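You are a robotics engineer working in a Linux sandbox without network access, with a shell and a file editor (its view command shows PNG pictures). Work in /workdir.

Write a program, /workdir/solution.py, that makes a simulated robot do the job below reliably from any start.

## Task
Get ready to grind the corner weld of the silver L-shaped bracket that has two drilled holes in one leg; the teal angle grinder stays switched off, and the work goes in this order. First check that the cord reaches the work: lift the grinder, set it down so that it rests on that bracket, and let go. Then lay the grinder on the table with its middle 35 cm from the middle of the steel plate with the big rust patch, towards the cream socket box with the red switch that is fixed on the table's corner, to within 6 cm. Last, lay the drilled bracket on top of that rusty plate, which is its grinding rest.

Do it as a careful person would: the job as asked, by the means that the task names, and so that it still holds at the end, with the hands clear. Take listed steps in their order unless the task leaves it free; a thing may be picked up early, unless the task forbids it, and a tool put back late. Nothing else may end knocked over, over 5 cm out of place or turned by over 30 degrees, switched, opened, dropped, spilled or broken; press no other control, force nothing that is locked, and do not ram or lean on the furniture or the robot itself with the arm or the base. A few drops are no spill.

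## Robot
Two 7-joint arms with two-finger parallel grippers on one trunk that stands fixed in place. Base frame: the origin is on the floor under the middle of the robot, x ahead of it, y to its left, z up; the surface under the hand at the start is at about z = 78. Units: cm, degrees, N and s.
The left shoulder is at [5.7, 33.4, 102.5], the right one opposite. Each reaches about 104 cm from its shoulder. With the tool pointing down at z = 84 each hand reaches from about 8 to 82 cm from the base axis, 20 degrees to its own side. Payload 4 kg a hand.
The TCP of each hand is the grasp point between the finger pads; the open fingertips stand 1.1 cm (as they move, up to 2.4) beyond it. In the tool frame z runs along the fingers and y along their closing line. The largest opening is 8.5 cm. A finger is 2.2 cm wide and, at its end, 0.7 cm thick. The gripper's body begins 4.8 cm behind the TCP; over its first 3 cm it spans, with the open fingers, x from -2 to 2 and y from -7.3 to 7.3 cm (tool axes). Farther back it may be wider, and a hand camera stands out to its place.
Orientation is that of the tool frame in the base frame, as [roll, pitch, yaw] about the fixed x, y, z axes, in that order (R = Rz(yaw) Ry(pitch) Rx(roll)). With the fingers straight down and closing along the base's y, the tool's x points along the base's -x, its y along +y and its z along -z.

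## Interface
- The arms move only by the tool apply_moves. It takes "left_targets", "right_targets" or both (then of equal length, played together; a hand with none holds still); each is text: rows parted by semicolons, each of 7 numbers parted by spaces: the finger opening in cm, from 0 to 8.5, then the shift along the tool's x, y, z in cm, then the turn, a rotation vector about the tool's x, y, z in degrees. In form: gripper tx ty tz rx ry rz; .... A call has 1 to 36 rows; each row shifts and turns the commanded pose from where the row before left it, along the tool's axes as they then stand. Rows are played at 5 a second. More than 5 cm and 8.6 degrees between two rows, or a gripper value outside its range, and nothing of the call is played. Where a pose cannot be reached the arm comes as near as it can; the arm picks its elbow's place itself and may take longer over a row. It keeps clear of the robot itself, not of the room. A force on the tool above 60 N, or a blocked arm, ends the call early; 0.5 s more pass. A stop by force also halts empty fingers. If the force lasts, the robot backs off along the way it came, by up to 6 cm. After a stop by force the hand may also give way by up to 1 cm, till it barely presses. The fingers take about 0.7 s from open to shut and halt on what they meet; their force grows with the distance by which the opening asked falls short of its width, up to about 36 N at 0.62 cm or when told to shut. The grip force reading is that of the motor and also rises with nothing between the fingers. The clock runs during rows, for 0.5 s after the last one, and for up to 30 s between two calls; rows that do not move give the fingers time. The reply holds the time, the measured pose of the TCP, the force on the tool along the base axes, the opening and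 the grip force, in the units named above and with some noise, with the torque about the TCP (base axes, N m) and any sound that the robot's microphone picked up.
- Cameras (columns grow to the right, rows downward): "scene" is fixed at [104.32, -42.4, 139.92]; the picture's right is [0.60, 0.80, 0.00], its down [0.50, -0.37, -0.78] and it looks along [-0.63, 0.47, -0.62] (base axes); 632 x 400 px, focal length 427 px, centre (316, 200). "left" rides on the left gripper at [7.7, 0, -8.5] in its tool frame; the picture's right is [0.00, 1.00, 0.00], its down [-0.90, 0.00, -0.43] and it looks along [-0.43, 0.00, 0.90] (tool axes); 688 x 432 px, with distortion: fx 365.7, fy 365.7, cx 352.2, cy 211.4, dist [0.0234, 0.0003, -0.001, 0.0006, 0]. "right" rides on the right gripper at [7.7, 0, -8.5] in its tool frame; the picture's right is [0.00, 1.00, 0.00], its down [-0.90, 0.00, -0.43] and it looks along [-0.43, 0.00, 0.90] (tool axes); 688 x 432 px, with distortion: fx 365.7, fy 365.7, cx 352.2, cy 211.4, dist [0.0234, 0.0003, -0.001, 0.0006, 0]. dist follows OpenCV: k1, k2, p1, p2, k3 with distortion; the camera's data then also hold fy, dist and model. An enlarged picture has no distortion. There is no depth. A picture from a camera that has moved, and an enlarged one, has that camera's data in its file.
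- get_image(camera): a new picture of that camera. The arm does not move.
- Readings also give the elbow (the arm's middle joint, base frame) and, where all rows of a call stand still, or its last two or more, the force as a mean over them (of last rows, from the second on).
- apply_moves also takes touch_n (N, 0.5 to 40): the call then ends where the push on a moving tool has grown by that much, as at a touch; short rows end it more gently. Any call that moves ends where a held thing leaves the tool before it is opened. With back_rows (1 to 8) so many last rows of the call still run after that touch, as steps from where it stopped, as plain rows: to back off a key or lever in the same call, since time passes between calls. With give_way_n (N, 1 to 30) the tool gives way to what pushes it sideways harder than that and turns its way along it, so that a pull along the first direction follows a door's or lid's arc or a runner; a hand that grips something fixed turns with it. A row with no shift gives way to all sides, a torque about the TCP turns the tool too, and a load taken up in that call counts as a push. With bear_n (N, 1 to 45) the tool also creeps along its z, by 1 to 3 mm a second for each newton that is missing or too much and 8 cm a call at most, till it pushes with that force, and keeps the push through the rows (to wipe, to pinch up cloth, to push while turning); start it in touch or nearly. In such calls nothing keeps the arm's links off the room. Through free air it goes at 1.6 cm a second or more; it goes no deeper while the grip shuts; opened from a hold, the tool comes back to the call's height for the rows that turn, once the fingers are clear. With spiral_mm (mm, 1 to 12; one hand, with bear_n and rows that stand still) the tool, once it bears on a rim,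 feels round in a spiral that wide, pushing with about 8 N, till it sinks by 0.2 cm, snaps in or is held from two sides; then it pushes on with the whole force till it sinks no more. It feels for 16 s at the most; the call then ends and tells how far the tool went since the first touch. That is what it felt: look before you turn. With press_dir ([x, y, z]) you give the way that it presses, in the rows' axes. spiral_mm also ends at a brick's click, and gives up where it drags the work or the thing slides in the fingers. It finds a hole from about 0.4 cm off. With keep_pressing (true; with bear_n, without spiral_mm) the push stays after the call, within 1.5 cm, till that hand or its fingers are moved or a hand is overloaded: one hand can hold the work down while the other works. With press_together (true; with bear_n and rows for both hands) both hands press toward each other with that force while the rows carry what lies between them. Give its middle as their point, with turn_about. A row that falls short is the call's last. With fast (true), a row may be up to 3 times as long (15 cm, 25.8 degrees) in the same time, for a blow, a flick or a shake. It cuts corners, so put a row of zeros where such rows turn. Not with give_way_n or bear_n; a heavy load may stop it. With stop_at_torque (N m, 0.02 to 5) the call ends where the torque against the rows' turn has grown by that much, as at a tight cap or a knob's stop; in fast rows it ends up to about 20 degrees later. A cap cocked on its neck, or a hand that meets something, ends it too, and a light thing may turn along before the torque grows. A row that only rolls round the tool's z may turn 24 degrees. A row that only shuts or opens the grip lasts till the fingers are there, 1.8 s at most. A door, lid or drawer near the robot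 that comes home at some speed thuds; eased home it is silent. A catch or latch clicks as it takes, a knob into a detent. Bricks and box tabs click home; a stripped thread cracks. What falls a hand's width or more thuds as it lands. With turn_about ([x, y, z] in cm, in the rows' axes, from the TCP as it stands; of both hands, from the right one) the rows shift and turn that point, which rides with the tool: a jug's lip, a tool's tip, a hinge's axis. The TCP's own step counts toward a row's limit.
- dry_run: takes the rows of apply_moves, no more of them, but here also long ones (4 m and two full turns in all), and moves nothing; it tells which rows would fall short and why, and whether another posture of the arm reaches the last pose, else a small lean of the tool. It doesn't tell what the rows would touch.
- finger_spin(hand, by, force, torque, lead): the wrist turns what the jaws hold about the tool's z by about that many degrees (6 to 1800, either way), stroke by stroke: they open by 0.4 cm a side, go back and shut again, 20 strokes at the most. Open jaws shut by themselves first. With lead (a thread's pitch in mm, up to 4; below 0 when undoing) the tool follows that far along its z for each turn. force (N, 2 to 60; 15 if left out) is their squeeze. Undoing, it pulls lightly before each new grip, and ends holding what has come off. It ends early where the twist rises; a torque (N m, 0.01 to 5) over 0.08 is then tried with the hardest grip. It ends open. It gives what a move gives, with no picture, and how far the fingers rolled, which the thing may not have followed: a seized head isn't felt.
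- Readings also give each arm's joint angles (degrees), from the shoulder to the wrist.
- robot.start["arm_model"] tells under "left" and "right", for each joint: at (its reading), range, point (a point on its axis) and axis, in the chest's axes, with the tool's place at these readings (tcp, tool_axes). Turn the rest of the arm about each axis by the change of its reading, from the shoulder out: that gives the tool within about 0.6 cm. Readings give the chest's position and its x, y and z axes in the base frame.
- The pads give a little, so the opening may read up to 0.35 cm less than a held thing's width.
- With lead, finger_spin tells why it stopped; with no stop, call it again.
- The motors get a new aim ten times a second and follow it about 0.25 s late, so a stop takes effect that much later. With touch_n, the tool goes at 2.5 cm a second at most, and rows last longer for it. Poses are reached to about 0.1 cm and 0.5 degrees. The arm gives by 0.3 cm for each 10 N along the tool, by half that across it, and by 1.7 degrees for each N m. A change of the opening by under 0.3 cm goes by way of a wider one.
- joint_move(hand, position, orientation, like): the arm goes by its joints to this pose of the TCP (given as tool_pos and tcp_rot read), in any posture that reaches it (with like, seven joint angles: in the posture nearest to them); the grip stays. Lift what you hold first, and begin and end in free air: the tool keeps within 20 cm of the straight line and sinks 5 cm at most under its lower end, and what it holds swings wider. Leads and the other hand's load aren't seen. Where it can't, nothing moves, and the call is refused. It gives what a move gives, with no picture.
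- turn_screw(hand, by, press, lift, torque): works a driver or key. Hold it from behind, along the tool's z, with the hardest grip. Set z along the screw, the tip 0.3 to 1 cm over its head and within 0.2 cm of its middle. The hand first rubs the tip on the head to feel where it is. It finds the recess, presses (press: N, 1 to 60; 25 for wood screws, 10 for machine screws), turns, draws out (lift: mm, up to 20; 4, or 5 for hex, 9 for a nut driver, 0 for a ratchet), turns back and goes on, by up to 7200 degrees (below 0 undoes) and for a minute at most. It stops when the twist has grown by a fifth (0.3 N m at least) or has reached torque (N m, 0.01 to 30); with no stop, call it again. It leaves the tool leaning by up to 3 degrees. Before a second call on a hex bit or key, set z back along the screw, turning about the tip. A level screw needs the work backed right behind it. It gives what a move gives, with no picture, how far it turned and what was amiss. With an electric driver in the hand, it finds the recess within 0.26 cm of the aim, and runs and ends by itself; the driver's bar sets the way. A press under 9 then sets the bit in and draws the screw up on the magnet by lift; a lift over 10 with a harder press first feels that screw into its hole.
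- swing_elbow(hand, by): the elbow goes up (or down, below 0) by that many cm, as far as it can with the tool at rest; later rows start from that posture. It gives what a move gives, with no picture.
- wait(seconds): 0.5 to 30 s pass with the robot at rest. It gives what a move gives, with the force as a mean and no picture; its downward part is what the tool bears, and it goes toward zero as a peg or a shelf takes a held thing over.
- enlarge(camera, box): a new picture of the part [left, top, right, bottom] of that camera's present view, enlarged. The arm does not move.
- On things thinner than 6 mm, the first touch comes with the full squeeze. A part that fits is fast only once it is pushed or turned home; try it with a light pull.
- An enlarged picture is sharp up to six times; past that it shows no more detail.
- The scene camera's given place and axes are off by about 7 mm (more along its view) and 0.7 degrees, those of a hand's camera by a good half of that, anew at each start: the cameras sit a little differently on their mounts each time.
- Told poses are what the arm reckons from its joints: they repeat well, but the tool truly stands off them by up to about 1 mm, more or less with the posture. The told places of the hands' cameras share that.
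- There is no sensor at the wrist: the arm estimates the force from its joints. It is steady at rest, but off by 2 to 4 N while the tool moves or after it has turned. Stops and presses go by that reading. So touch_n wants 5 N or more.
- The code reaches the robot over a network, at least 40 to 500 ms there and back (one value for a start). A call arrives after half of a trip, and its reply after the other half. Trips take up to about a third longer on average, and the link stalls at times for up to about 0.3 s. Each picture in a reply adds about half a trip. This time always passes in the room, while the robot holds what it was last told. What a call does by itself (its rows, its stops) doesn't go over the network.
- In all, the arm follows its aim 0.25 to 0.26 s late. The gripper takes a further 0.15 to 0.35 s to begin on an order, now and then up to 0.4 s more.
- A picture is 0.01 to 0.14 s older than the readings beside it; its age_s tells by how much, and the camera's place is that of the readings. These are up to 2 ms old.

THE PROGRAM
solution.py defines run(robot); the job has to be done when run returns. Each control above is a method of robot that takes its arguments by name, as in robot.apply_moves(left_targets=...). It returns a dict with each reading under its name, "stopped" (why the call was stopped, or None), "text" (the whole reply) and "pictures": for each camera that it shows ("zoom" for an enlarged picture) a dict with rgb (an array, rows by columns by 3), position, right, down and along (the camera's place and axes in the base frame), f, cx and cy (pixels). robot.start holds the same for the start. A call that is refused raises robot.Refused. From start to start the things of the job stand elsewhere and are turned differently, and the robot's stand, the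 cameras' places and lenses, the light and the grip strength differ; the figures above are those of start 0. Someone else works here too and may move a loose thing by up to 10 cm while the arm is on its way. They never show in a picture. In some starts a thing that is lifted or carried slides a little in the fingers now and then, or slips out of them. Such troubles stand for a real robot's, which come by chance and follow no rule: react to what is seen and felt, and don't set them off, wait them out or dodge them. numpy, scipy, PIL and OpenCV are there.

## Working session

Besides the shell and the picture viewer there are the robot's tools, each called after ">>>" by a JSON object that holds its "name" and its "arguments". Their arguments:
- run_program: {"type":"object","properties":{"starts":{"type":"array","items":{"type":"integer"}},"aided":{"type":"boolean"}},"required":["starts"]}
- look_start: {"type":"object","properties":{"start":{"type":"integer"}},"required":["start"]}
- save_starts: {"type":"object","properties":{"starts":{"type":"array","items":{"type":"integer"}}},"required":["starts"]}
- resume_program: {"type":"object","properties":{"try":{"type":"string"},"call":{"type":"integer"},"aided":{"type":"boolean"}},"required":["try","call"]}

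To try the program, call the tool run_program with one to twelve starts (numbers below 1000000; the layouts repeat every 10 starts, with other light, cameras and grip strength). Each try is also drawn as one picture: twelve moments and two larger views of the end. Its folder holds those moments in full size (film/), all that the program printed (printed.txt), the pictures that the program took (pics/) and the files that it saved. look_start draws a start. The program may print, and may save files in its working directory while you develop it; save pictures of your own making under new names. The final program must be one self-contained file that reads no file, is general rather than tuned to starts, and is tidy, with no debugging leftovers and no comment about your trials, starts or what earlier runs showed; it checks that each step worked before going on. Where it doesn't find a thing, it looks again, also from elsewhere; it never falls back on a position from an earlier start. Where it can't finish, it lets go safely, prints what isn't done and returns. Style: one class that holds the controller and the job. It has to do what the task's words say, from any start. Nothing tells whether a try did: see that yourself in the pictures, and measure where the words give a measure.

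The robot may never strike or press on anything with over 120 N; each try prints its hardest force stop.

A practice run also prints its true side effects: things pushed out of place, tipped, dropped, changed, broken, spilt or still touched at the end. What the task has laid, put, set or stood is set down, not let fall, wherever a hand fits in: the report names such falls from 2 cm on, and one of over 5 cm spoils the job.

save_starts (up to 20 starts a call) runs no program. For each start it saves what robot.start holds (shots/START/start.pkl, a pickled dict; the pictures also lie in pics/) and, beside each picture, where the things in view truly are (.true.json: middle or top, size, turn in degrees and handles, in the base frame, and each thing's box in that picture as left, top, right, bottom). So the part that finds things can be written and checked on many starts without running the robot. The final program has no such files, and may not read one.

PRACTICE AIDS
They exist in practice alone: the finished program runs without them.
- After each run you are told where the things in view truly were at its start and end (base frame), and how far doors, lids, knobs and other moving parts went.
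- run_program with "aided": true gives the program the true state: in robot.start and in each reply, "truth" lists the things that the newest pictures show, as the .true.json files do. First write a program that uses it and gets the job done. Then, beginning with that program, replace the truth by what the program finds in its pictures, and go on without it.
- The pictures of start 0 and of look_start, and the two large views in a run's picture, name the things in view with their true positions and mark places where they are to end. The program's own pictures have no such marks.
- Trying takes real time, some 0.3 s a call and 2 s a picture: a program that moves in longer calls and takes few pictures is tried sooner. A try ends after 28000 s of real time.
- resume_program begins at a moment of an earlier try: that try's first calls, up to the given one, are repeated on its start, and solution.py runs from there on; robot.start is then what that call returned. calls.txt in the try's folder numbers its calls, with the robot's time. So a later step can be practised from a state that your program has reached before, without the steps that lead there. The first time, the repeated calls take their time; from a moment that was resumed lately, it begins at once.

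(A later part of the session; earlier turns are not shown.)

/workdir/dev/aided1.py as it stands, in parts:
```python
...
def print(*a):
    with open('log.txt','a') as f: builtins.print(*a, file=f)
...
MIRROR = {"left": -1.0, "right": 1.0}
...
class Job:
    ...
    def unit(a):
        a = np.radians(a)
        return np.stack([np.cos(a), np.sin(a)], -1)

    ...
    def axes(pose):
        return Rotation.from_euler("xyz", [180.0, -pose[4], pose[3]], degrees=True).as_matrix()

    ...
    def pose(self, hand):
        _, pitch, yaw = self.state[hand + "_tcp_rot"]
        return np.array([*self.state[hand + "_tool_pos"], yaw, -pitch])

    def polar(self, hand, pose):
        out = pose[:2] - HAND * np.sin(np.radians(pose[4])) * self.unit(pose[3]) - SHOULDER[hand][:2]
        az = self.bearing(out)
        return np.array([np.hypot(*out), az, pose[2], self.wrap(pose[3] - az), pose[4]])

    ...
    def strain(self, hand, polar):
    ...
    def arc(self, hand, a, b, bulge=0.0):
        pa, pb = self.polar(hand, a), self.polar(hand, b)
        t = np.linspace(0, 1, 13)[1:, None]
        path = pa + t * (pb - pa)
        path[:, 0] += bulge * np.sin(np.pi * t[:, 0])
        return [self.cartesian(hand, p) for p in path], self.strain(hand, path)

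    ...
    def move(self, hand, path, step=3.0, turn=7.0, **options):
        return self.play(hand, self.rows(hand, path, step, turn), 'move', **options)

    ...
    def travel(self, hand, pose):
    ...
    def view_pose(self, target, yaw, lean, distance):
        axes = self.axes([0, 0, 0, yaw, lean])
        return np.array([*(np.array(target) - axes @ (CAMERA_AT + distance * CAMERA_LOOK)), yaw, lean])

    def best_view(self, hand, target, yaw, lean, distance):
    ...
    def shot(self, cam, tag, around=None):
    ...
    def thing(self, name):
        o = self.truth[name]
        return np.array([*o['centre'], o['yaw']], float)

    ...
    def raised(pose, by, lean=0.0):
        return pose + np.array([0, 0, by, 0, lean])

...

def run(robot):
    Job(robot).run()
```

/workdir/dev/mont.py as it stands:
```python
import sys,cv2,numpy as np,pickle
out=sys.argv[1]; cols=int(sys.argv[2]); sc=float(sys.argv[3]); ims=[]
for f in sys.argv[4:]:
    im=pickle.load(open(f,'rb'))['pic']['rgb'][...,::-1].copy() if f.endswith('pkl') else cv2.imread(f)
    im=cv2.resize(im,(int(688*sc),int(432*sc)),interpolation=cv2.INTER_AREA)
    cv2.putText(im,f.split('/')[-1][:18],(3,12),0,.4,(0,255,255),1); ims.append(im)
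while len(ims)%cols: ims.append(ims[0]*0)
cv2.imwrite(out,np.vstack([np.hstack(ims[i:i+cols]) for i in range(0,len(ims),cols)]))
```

View /tmp/a.png

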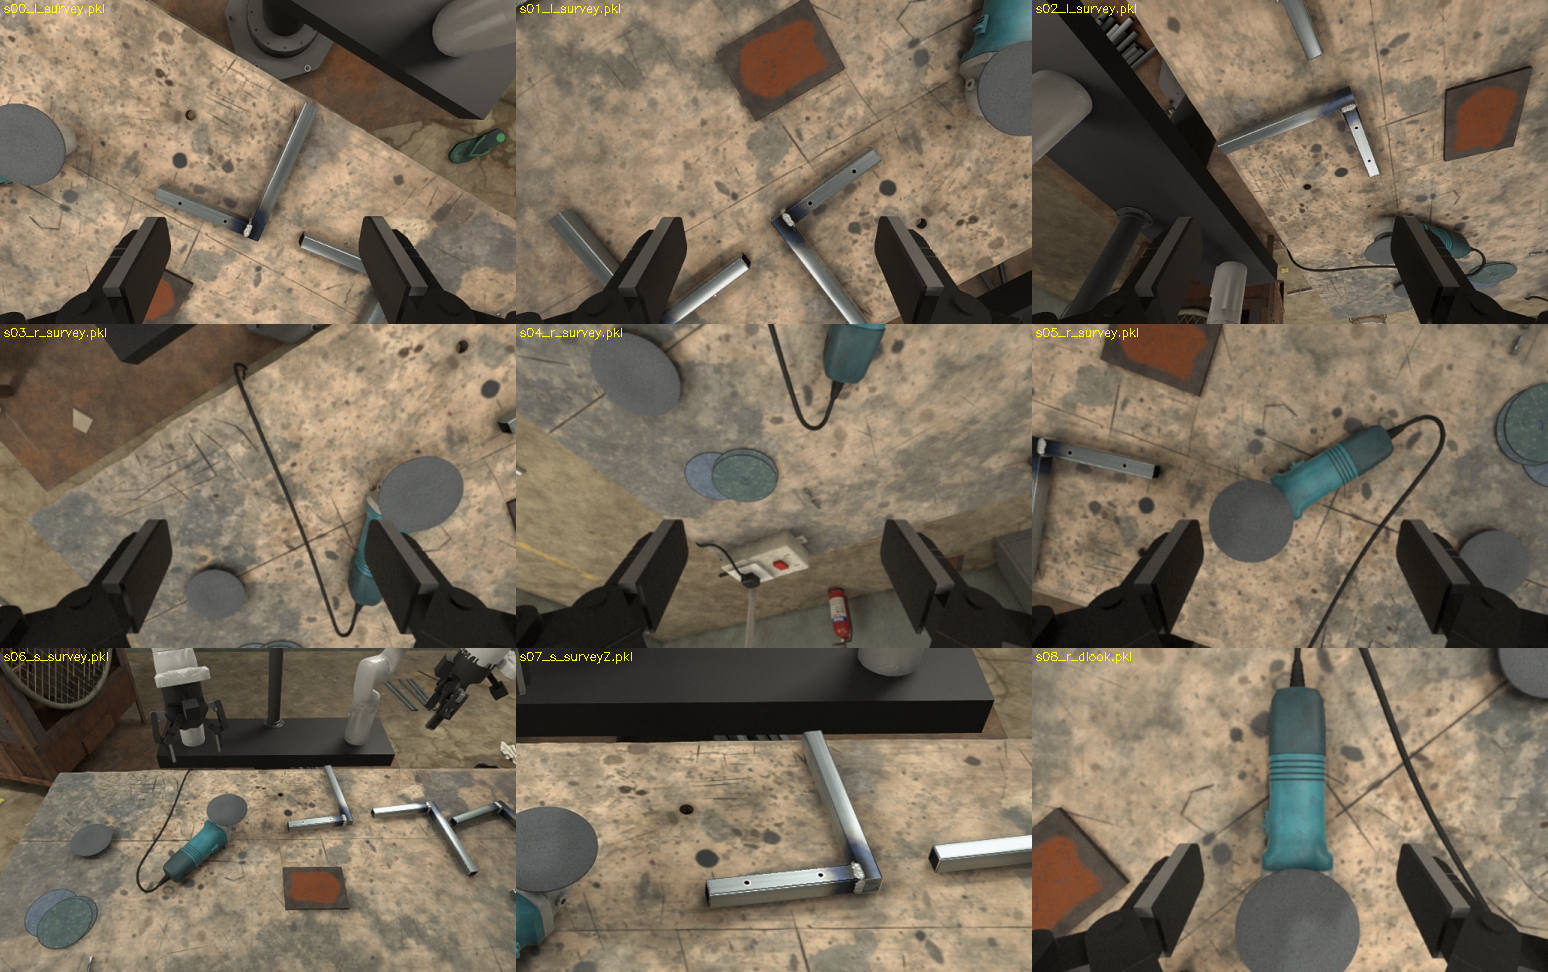

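```bash
cd /workdir
python3 dev/mont.py /tmp/a.png 5 0.45 shots/{0,1,2,3,4,5,6,7,8,9,10,11,12,13,14,15,16,17,18,19}/pics/*right.png; python3 -c "
import pickle,cv2,scipy,numpy
print(cv2.__version__,scipy.__version__,numpy.__version__)
for i in range(20):
    s=pickle.load(open(f'shots/{i}/start.pkl','rb')); p=s['pictures']
    print(i,s['left_tool_pos'],s['right_tool_pos'],[ (c,p[c]['rgb'].shape[:2],round(p[c]['f'])) for c in p], numpy.round(p['scene']['position']))
print(p['left'].keys(), p['left'].get('model'), p['scene'].keys(), type(p['left']['position']))
"
```

```text
4.12.0 1.16.1 2.3.5
0 [47.95, 25.62, 101.36] [52.21, -15.12, 102.48] [('scene', (400, 632), 427), ('right', (432, 688), 366), ('left', (432, 688), 366)] [104. -42. 140.]
1 [46.42, 28.26, 109.39] [32.75, -55.35, 109.48] [('scene', (400, 632), 494), ('right', (432, 688), 366), ('left', (432, 688), 366)] [134.   6. 141.]
2 [49.6, 22.21, 100.79] [47.66, -26.05, 104.0] [('scene', (400, 632), 403), ('right', (432, 688), 366), ('left', (432, 688), 366)] [116.  -8. 156.]
3 [51.12, 18.45, 101.92] [47.77, -26.0, 102.29] [('scene', (400, 632), 550), ('right', (432, 688), 366), ('left', (432, 688), 366)] [ 34. 101. 156.]
4 [43.13, 15.98, 108.06] [31.21, -57.08, 106.64] [('scene', (400, 632), 479), ('right', (432, 688), 366), ('left', (432, 688), 366)] [112. -41. 155.]
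5 [49.31, 22.84, 101.2] [50.04, -21.17, 101.73] [('scene', (400, 632), 523), ('right', (432, 688), 366), ('left', (432, 688), 366)] [113.  17. 151.]
6 [53.16, 11.37, 101.74] [44.49, -31.28, 104.94] [('scene', (400, 632), 478), ('right', (432, 688), 366), ('left', (432, 688), 366)] [ 97. -72. 156.]
7 [43.11, 15.95, 106.66] [42.32, -17.94, 107.66] [('scene', (400, 632), 451), ('right', (432, 688), 366), ('left', (432, 688), 366)] [101. -57. 139.]
8 [50.95, 18.84, 100.72] [49.05, -23.39, 106.73] [('scene', (400, 632), 434), ('right', (432, 688), 366), ('left', (432, 688), 366)] [102. -42. 143.]
9 [44.87, 10.3, 104.05] [45.04, -30.45, 109.29] [('scene', (400, 632), 550), ('right', (432, 688), 366), ('left', (432, 688), 366)] [120.  17. 142.]
10 [42.36, 17.91, 107.48] [49.05, -23.57, 100.13] [('scene', (400, 632), 544), ('right', (432, 688), 366), ('left', (432, 688), 366)] [ 57.  70. 141.]
11 [48.25, 24.99, 105.43] [42.1, -18.5, 108.76] [('scene', (400, 632), 370), ('right', (432, 688), 366), ('left', (432, 688), 366)] [123. -23. 152.]
12 [51.5, 17.5, 103.58] [49.32, -22.9, 100.87] [('scene', (400, 632), 528), ('right', (432, 688), 366), ('left', (432, 688), 366)] [135. -37. 180.]
13 [50.58, 19.87, 102.04] [47.83, -25.85, 106.63] [('scene', (400, 632), 351), ('right', (432, 688), 366), ('left', (432, 688), 366)] [100. -47. 161.]
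14 [48.3, 24.92, 105.95] [40.82, -21.13, 108.56] [('scene', (400, 632), 545), ('right', (432, 688), 366), ('left', (432, 688), 366)] [ 94.  20. 161.]
15 [50.66, 19.68, 103.29] [49.06, -23.33, 102.99] [('scene', (400, 632), 406), ('right', (432, 688), 366), ('left', (432, 688), 366)] [105. -16. 163.]
16 [44.0, 13.21, 108.92] [48.09, -25.3, 101.83] [('scene', (400, 632), 449), ('right', (432, 688), 366), ('left', (432, 688), 366)] [111. -21. 164.]
17 [43.19, 16.01, 107.92] [50.56, -20.08, 103.11] [('scene', (400, 632), 411), ('right', (432, 688), 366), ('left', (432, 688), 366)] [ 98.  -4. 163.]
18 [43.69, 14.34, 105.11] [48.89, -23.72, 102.71] [('scene', (400, 632), 550), ('right', (432, 688), 366), ('left', (432, 688), 366)] [108.  50. 174.]
19 [51.03, 18.61, 101.37] [36.91, -68.73, 101.23] [('scene', (400, 632), 503), ('right', (432, 688), 366), ('left', (432, 688), 366)] [103. -85. 147.]
dict_keys(['position', 'right', 'down', 'along', 'f', 'cx', 'cy', 'fy', 'dist', 'model', 'age_s', 'rgb']) radial dict_keys(['position', 'right', 'down', 'along', 'f', 'cx', 'cy', 'age_s', 'rgb']) <class 'numpy.ndarray'>
```

View /tmp/a.png

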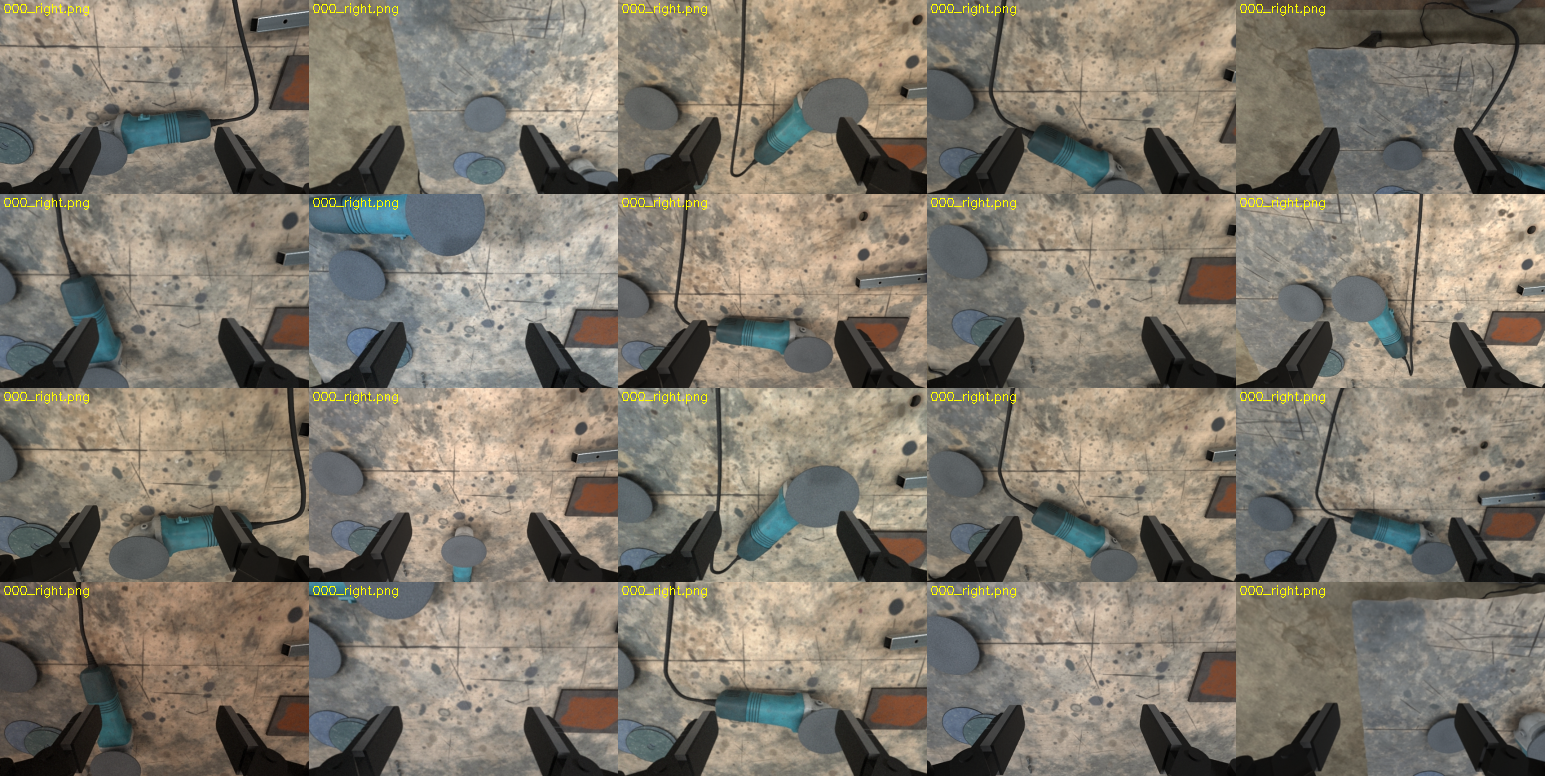

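```bash
cd /workdir && python3 - <<'E'
s=open('dev/aided1.py').read()
s=s[:s.index('def run(robot):\n    Job')]
s+='''
VIEWS = [(40, -32, 150, 15, 50), (55, -12, 90, 32, 50), (74, -24, 10, 35, 48), (88, -54, -20, 50, 54), (58, -6, 68, 68, 64)]
def run(robot):
    j = Job(robot)
    for h in ('right', 'left'):
        m = MIRROR[h]
        j.move(h, [j.raised(j.pose(h), 3)])
        for x, y, yaw, lean, d in VIEWS:
            p = j.view_pose([x, m*y, 78], m*yaw, lean, d); print(np.round(p), np.round(j.polar(h, p)), j.strain(h, j.polar(h, p)))
            j.travel(h, p); j.shot(h, 'survey')
    out = {h: j.pose(h) for h in MIRROR}
    j.shot('scene', 'survey')
    h = 'left'
    k = j.thing('drilled steel bracket')
    j.travel(h, j.best_view(h, k[:3], -80, 25, 36)); j.shot(h, 'blook'); j.shot('right', 'bwatch', k[:3])
    k = j.thing('rusty base plate')
    j.travel(h, j.best_view(h, k[:3], -20, 30, 34)); j.shot(h, 'plook')
    j.travel(h, out[h])
    h = 'right'
    g = j.thing('angle grinder')
    j.travel(h, j.best_view(h, [*(g[:2] + 2 * j.unit(g[3])), g[2]], g[3], 28, 36)); j.shot(h, 'glook')
    p = np.array([*(g[:2] + 7.6*j.unit(g[3])), 81.4, g[3], 36])
    p = p + 12 * np.array([*(-j.axes(p)[:,2]), 0, 0])
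    if j.strain(h, j.polar(h, p)) < 0.9:
        j.move(h, j.arc(h, j.pose(h), p)[0][2::3]); j.shot(h, 'ghover')
'''
open('solution.py','w').write(s)
E
python3 - <<'E'
import sys; sys.path.insert(0,'/workdir')
import solution as S, numpy as np
class R: start={}
j=S.Job(R)
for x, y, yaw, lean, d in S.VIEWS:
    p = j.view_pose([x, y, 78], yaw, lean, d); print(np.round(p), np.round(j.polar('right', p)), j.strain('right', j.polar('right', p)))
E
```

```text
[ 37. -30. 117. 150.  15.] [ 38.  -1. 117. 151.  15.] 0.5864639063007715
[ 55. -20. 116.  90.  32.] [ 49.  -3. 116.  93.  32.] 0.0
[ 65. -26. 114.  10.  35.] [ 42.   6. 114.   4.  35.] 0.0
[ 68. -47. 116. -20.  50.] [ 41.  -8. 116. -12.  50.] 0.0
[ 44. -41. 115.  68.  68.] [ 44. -52. 115. 120.  68.] 0.240583158542557
```

>>> {"name": "run_program", "arguments": {"starts": [6,12,15,18,19,3,10,11], "aided": true}}

```text
start 6: the program ran to its end; ended at 87 s after 34 calls; force stops 0; side effects: none; picture: runs/015_start6/film.png
truly, at the start (base frame, cm): angle grinder middle [37.8, -45.8, 81.3], turned 91.0 degrees; drilled steel bracket middle [33.5, 10.0, 79.3], turned -83.0 degrees; work table top [60.0, 5.0, 78.0], turned -90.0 degrees; rusty base plate middle [64.8, 3.4, 78.4], turned -90.0 degrees; coarse grinding disc middle [37.6, -34.5, 86.3], turned 91.0 degrees; grinder switch middle [41.1, -43.6, 81.0], slid to -0.0 (shut 0.0, open 1.0); fine grinding disc middle [50.0, -55.0, 78.9], turned -90.0 degrees; steel bracket middle [50.7, 39.1, 79.3], turned -83.0 degrees; fibre sanding disc middle [73.2, -53.2, 78.2], turned -60.0 degrees
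truly, at the end (base frame, cm): angle grinder middle [37.8, -45.8, 81.3], turned 91.0 degrees; drilled steel bracket middle [33.5, 10.0, 79.3], turned -83.0 degrees; work table top [60.0, 5.0, 78.0], turned -90.0 degrees; rusty base plate middle [64.8, 3.4, 78.4], turned -90.0 degrees; grinder switch middle [41.1, -43.6, 81.0], slid to -0.0 (shut 0.0, open 1.0); coarse grinding disc middle [37.6, -34.5, 86.3], turned 91.0 degrees; fine grinding disc middle [50.0, -55.0, 78.9], turned -90.0 degrees; steel bracket middle [50.7, 39.1, 79.3], turned -83.0 degrees; weld spatter middle [38.0, 35.9, 78.1], turned -130.0 degrees; steel bracket middle [52.0, 63.9, 79.3], turned -70.0 degrees
truly, parts that move: grinder switch slides from 0 (shut) to 10 (open) mm: -0 at the start, -0 to -0 on the way, -0 at the end

start 12: the program ran to its end; ended at 73 s after 32 calls; force stops 0; side effects: none; picture: runs/015_start12/film.png
truly, at the start (base frame, cm): angle grinder middle [64.1, -23.1, 81.3], turned 141.0 degrees; drilled steel bracket middle [43.5, 10.0, 79.3], turned -83.0 degrees; work table top [70.0, 5.0, 78.0], turned -90.0 degrees; rusty base plate middle [75.3, 7.2, 78.4], turned -90.0 degrees; coarse grinding disc middle [55.3, -15.9, 86.3], turned 141.0 degrees; grinder switch middle [64.5, -19.2, 81.0], slid to -0.0 (shut 0.0, open 1.0); weld spatter middle [48.0, 35.9, 78.1], turned -130.0 degrees; steel bracket middle [60.7, 39.1, 79.3], turned -83.0 degrees; fine grinding disc middle [60.0, -55.0, 78.9], turned -90.0 degrees
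truly, at the end (base frame, cm): angle grinder middle [64.1, -23.1, 81.3], turned 141.0 degrees; drilled steel bracket middle [43.5, 10.0, 79.3], turned -83.0 degrees; work table top [70.0, 5.0, 78.0], turned -90.0 degrees; rusty base plate middle [75.3, 7.2, 78.4], turned -90.0 degrees; coarse grinding disc middle [55.3, -15.9, 86.3], turned 141.0 degrees; grinder switch middle [64.5, -19.2, 81.0], slid to -0.0 (shut 0.0, open 1.0); steel bracket middle [60.7, 39.1, 79.3], turned -83.0 degrees; fine grinding disc middle [60.0, -55.0, 78.9], turned -90.0 degrees; fibre sanding disc middle [83.2, -53.2, 78.2], turned -60.0 degrees; fibre sanding disc middle [84.0, -54.1, 78.4], turned -20.0 degrees
truly, parts that move: grinder switch slides from 0 (shut) to 10 (open) mm: -0 at the start, -0 to -0 on the way, -0 at the end

start 15: the program ran to its end; ended at 77 s after 34 calls; force stops 0; side effects: none; picture: runs/015_start15/film.png
truly, at the start (base frame, cm): angle grinder middle [65.4, -34.8, 81.3], turned 9.0 degrees; drilled steel bracket middle [38.5, 10.0, 79.3], turned -83.0 degrees; work table top [65.0, 5.0, 78.0], turned -90.0 degrees; rusty base plate middle [68.0, 13.0, 78.4], turned -90.0 degrees; weld spatter middle [43.0, 35.9, 78.1], turned -130.0 degrees; coarse grinding disc middle [76.7, -33.1, 86.3], turned 9.0 degrees; steel bracket middle [55.7, 39.1, 79.3], turned -83.0 degrees; weld spatter middle [41.1, 48.5, 78.1], turned -170.0 degrees; fine grinding disc middle [55.0, -55.0, 78.9], turned -90.0 degrees
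truly, at the end (base frame, cm): angle grinder middle [65.4, -34.8, 81.3], turned 9.0 degrees; drilled steel bracket middle [38.5, 10.0, 79.3], turned -83.0 degrees; work table top [65.0, 5.0, 78.0], turned -90.0 degrees; rusty base plate middle [68.0, 13.0, 78.4], turned -90.0 degrees; grinder switch middle [68.1, -37.8, 81.0], slid to -0.0 (shut 0.0, open 1.0); coarse grinding disc middle [76.7, -33.1, 86.3], turned 9.0 degrees; fibre sanding disc middle [78.2, -53.2, 78.2], turned -60.0 degrees; fine grinding disc middle [55.0, -55.0, 78.9], turned -90.0 degrees; fibre sanding disc middle [79.0, -54.1, 78.4], turned -20.0 degrees; small bolt middle [88.5, -45.0, 78.4], turned -90.0 degrees; fibre sanding disc middle [76.2, -58.5, 78.1], turned -90.0 degrees; steel bracket middle [55.7, 39.1, 79.3], turned -83.0 degrees; weld spatter middle [43.0, 35.9, 78.1], turned -130.0 degrees; steel bracket middle [57.0, 63.9, 79.3], turned -70.0 degrees
truly, parts that move: grinder switch slides from 0 (shut) to 10 (open) mm: -0 at the start, -0 to -0 on the way, -0 at the end

start 18: the program ran to its end; ended at 83 s after 34 calls; force stops 0; side effects: none; picture: runs/015_start18/film.png
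truly, at the start (base frame, cm): angle grinder middle [28.7, -29.3, 81.3], turned 84.0 degrees; drilled steel bracket middle [33.5, 15.0, 79.3], turned -83.0 degrees; work table top [60.0, 10.0, 78.0], turned -90.0 degrees; rusty base plate middle [57.5, 8.8, 78.4], turned -90.0 degrees; coarse grinding disc middle [30.0, -17.9, 86.3], turned 84.0 degrees; grinder switch middle [32.3, -27.5, 81.0], slid to -0.0 (shut 0.0, open 1.0); fine grinding disc middle [50.0, -50.0, 78.9], turned -90.0 degrees; weld spatter middle [38.0, 40.9, 78.1], turned -130.0 degrees; fibre sanding disc middle [73.2, -48.2, 78.2], turned -60.0 degrees; steel bracket middle [50.7, 44.1, 79.3], turned -83.0 degrees; fibre sanding disc middle [74.0, -49.1, 78.4], turned -20.0 degrees; fibre sanding disc middle [71.2, -53.5, 78.1], turned -90.0 degrees
truly, at the end (base frame, cm): angle grinder middle [28.7, -29.3, 81.3], turned 84.0 degrees; drilled steel bracket middle [33.5, 15.0, 79.3], turned -83.0 degrees; work table top [60.0, 10.0, 78.0], turned -90.0 degrees; rusty base plate middle [57.5, 8.8, 78.4], turned -90.0 degrees; grinder switch middle [32.3, -27.5, 81.0], slid to -0.0 (shut 0.0, open 1.0); coarse grinding disc middle [30.0, -17.9, 86.3], turned 84.0 degrees; fine grinding disc middle [50.0, -50.0, 78.9], turned -90.0 degrees; steel bracket middle [50.7, 44.1, 79.3], turned -83.0 degrees; weld spatter middle [38.0, 40.9, 78.1], turned -130.0 degrees
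truly, parts that move: grinder switch slides from 0 (shut) to 10 (open) mm: -0 at the start, -0 to -0 on the way, -0 at the end; socket switch turns from -10 (shut) to 10 (open) degrees: 10 at the start, 10 to 10 on the way, 10 at the end

start 19: the program ran to its end; ended at 102 s after 32 calls; force stops 0; side effects: none; picture: runs/015_start19/film.png
truly, at the start (base frame, cm): angle grinder middle [65.0, -33.1, 81.3], turned -156.0 degrees; drilled steel bracket middle [43.5, 10.0, 79.3], turned -83.0 degrees; work table top [70.0, 5.0, 78.0], turned -90.0 degrees; rusty base plate middle [68.8, 5.3, 78.4], turned -90.0 degrees; weld spatter middle [48.0, 35.9, 78.1], turned -130.0 degrees; steel bracket middle [60.7, 39.1, 79.3], turned -83.0 degrees; fine grinding disc middle [60.0, -55.0, 78.9], turned -90.0 degrees; coarse grinding disc middle [54.6, -37.8, 86.3], turned -156.0 degrees
truly, at the end (base frame, cm): angle grinder middle [65.0, -33.1, 81.3], turned -156.0 degrees; drilled steel bracket middle [43.5, 10.0, 79.3], turned -83.0 degrees; work table top [70.0, 5.0, 78.0], turned -90.0 degrees; rusty base plate middle [68.8, 5.3, 78.4], turned -90.0 degrees; coarse grinding disc middle [54.6, -37.8, 86.3], turned -156.0 degrees; grinder switch middle [61.6, -31.0, 81.0], slid to -0.0 (shut 0.0, open 1.0); fine grinding disc middle [60.0, -55.0, 78.9], turned -90.0 degrees; steel bracket middle [60.7, 39.1, 79.3], turned -83.0 degrees; fibre sanding disc middle [83.2, -53.2, 78.2], turned -60.0 degrees; fibre sanding disc middle [84.0, -54.1, 78.4], turned -20.0 degrees; fibre sanding disc middle [81.2, -58.5, 78.1], turned -90.0 degrees
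truly, parts that move: grinder switch slides from 0 (shut) to 10 (open) mm: -0 at the start, -0 to -0 on the way, -0 at the end

start 3: the program ran to its end; ended at 81 s after 34 calls; force stops 0; side effects: none; picture: runs/015_start3/film.png
truly, at the start (base frame, cm): angle grinder middle [70.2, -28.1, 81.3], turned 57.0 degrees; drilled steel bracket middle [38.5, 10.0, 79.3], turned -83.0 degrees; work table top [65.0, 5.0, 78.0], turned -90.0 degrees; rusty base plate middle [62.1, 14.6, 78.4], turned -90.0 degrees; weld spatter middle [43.0, 35.9, 78.1], turned -130.0 degrees; coarse grinding disc middle [76.5, -18.6, 86.3], turned 57.0 degrees; steel bracket middle [55.7, 39.1, 79.3], turned -83.0 degrees; spindle lock button middle [75.5, -18.5, 78.8], slid to -0.0 (shut 0.0, open 0.4); fine grinding disc middle [55.0, -55.0, 78.9], turned -90.0 degrees
truly, at the end (base frame, cm): angle grinder middle [70.2, -28.1, 81.3], turned 57.0 degrees; drilled steel bracket middle [38.5, 10.0, 79.3], turned -83.0 degrees; work table top [65.0, 5.0, 78.0], turned -90.0 degrees; rusty base plate middle [62.1, 14.6, 78.4], turned -90.0 degrees; grinder switch middle [74.2, -28.1, 81.0], slid to -0.0 (shut 0.0, open 1.0); coarse grinding disc middle [76.5, -18.6, 86.3], turned 57.0 degrees; fibre sanding disc middle [78.2, -53.2, 78.2], turned -60.0 degrees; fibre sanding disc middle [79.0, -54.1, 78.4], turned -20.0 degrees; fine grinding disc middle [55.0, -55.0, 78.9], turned -90.0 degrees; fibre sanding disc middle [76.2, -58.5, 78.1], turned -90.0 degrees; steel bracket middle [55.7, 39.1, 79.3], turned -83.0 degrees; weld spatter middle [43.0, 35.9, 78.1], turned -130.0 degrees; wire brush middle [101.0, 5.0, 80.0], turned -90.0 degrees
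truly, parts that move: spindle lock button slides from 0 (shut) to 4 (open) mm: -0 at the start, -0 to -0 on the way, -0 at the end; grinder switch slides from 0 (shut) to 10 (open) mm: -0 at the start, -0 to -0 on the way, -0 at the end

start 10: the program ran to its end; ended at 90 s after 34 calls; force stops 0; side effects: none; picture: runs/015_start10/film.png
truly, at the start (base frame, cm): angle grinder middle [66.9, -15.7, 81.3], turned -82.0 degrees; drilled steel bracket middle [33.5, 10.0, 79.3], turned -83.0 degrees; work table top [60.0, 5.0, 78.0], turned -90.0 degrees; rusty base plate middle [57.3, 18.1, 78.4], turned -90.0 degrees; coarse grinding disc middle [68.5, -27.0, 86.3], turned -82.0 degrees; grinder switch middle [63.9, -18.3, 81.0], slid to -0.0 (shut 0.0, open 1.0); weld spatter middle [38.0, 35.9, 78.1], turned -130.0 degrees; fine grinding disc middle [50.0, -55.0, 78.9], turned -90.0 degrees; steel bracket middle [50.7, 39.1, 79.3], turned -83.0 degrees; weld spatter middle [36.1, 48.5, 78.1], turned -170.0 degrees; fibre sanding disc middle [73.2, -53.2, 78.2], turned -60.0 degrees
truly, at the end (base frame, cm): angle grinder middle [66.9, -15.7, 81.3], turned -82.0 degrees; drilled steel bracket middle [33.5, 10.0, 79.3], turned -83.0 degrees; work table top [60.0, 5.0, 78.0], turned -90.0 degrees; rusty base plate middle [57.3, 18.1, 78.4], turned -90.0 degrees; grinder switch middle [63.9, -18.3, 81.0], slid to -0.0 (shut 0.0, open 1.0); coarse grinding disc middle [68.5, -27.0, 86.3], turned -82.0 degrees; small bolt middle [83.5, -45.0, 78.4], turned -90.0 degrees; steel bracket middle [50.7, 39.1, 79.3], turned -83.0 degrees; small bolt middle [87.5, -45.0, 78.4], turned -90.0 degrees; fibre sanding disc middle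 [74.0, -54.1, 78.4], turned -20.0 degrees; fine grinding disc middle [50.0, -55.0, 78.9], turned -90.0 degrees; fibre sanding disc middle [71.2, -58.5, 78.1], turned -90.0 degrees
truly, parts that move: grinder switch slides from 0 (shut) to 10 (open) mm: -0 at the start, -0 to -0 on the way, -0 at the end

start 11: the program ran to its end; ended at 74 s after 32 calls; force stops 0; side effects: none; picture: runs/015_start11/film.png
truly, at the start (base frame, cm): angle grinder middle [79.5, -20.0, 81.3], turned 177.0 degrees; drilled steel bracket middle [33.5, 15.0, 79.3], turned -83.0 degrees; work table top [60.0, 10.0, 78.0], turned -90.0 degrees; rusty base plate middle [57.1, 17.4, 78.4], turned -90.0 degrees; weld spatter middle [38.0, 40.9, 78.1], turned -130.0 degrees; coarse grinding disc middle [68.1, -19.4, 86.3], turned 177.0 degrees; steel bracket middle [50.7, 44.1, 79.3], turned -83.0 degrees; fine grinding disc middle [50.0, -50.0, 78.9], turned -90.0 degrees
truly, at the end (base frame, cm): angle grinder middle [79.5, -20.0, 81.3], turned 177.0 degrees; drilled steel bracket middle [33.5, 15.0, 79.3], turned -83.0 degrees; work table top [60.0, 10.0, 78.0], turned -90.0 degrees; rusty base plate middle [57.1, 17.4, 78.4], turned -90.0 degrees; coarse grinding disc middle [68.1, -19.4, 86.3], turned 177.0 degrees; grinder switch middle [77.5, -16.6, 81.0], slid to -0.0 (shut 0.0, open 1.0); steel bracket middle [50.7, 44.1, 79.3], turned -83.0 degrees; weld spatter middle [38.0, 40.9, 78.1], turned -130.0 degrees; small bolt middle [83.5, -40.0, 78.4], turned -90.0 degrees; small bolt middle [87.5, -40.0, 78.4], turned -90.0 degrees; fibre sanding disc middle [73.2, -48.2, 78.2], turned -60.0 degrees; fibre sanding disc middle [74.0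, -49.1, 78.4], turned -20.0 degrees; wire brush middle [96.0, 10.0, 80.0], turned -90.0 degrees
truly, parts that move: grinder switch slides from 0 (shut) to 10 (open) mm: -0 at the start, -0 to -0 on the way, -0 at the end; socket switch turns from -10 (shut) to 10 (open) degrees: 10 at the start, 10 to 10 on the way, 10 at the end
```

```bash
cd /workdir; grep -l REFUSED runs/015*/log.txt; grep travel runs/015_start18/log.txt | head -10 | cut -c1-150; python3 dev/mont.py /tmp/a.png 4 0.57 runs/015_start18/s*.pkl
```

```text
t 5.0 travel r [ 36.7 -30.1 117.  150.   15. ] [1.7, -1.1, 1.6] 8.53 0.0 [ -8   9  -8  76  -6 108 149]  []
t 9.5 travel r [ 55.  -19.7 116.3  90.   31.7] [1.6, -0.8, -0.2] 8.53 0.1 [-15  27 -22  61 -22  92  85]  []
t 15.1 travel r [ 64.7 -25.6 114.   10.2  35. ] [0.9, -0.3, 1.4] 8.53 0.0 [-10  16 -22  82   6  48  -1]  []
t 18.1 travel r [ 68.4 -46.9 115.8 -19.6  50. ] [2.7, -0.5, 1.1] 8.53 0.1 [-27  16 -25  90  35  31 -37]  []
t 28.5 travel r [ 43.7 -41.5 114.9  68.4  68. ] [3.1, -0.5, 0.5] 8.53 0.0 [-79  28 -39  94 -45  91 118]  []
t 32.2 travel l [  36.6   30.   116.9 -149.9   14.8] [-0.1, -1.3, -0.1] 8.53 0.2 [-12   9 -13  76  -6 108 148]  []
t 36.6 travel l [ 55.   19.7 116.4 -90.2  32. ] [0.3, -2.2, -0.4] 8.53 0.0 [-15  26 -20  61 -23  92  86]  []
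t 42.2 travel l [ 64.7  25.6 114.   -9.9  35. ] [-0.2, -1.0, 0.0] 8.53 0.1 [-10  16 -22  82   7  48  -2]  []
t 45.2 travel l [ 68.4  46.9 115.7  19.8  50. ] [-0.6, -0.9, -0.7] 8.53 0.1 [-28  16 -25  90  36  31 -37]  []
t 55.2 travel l [ 43.6  41.5 114.9 -68.1  68. ] [-1.0, -1.7, -0.4] 8.53 0.0 [-79  28 -39  94 -46  91 118]  []
```

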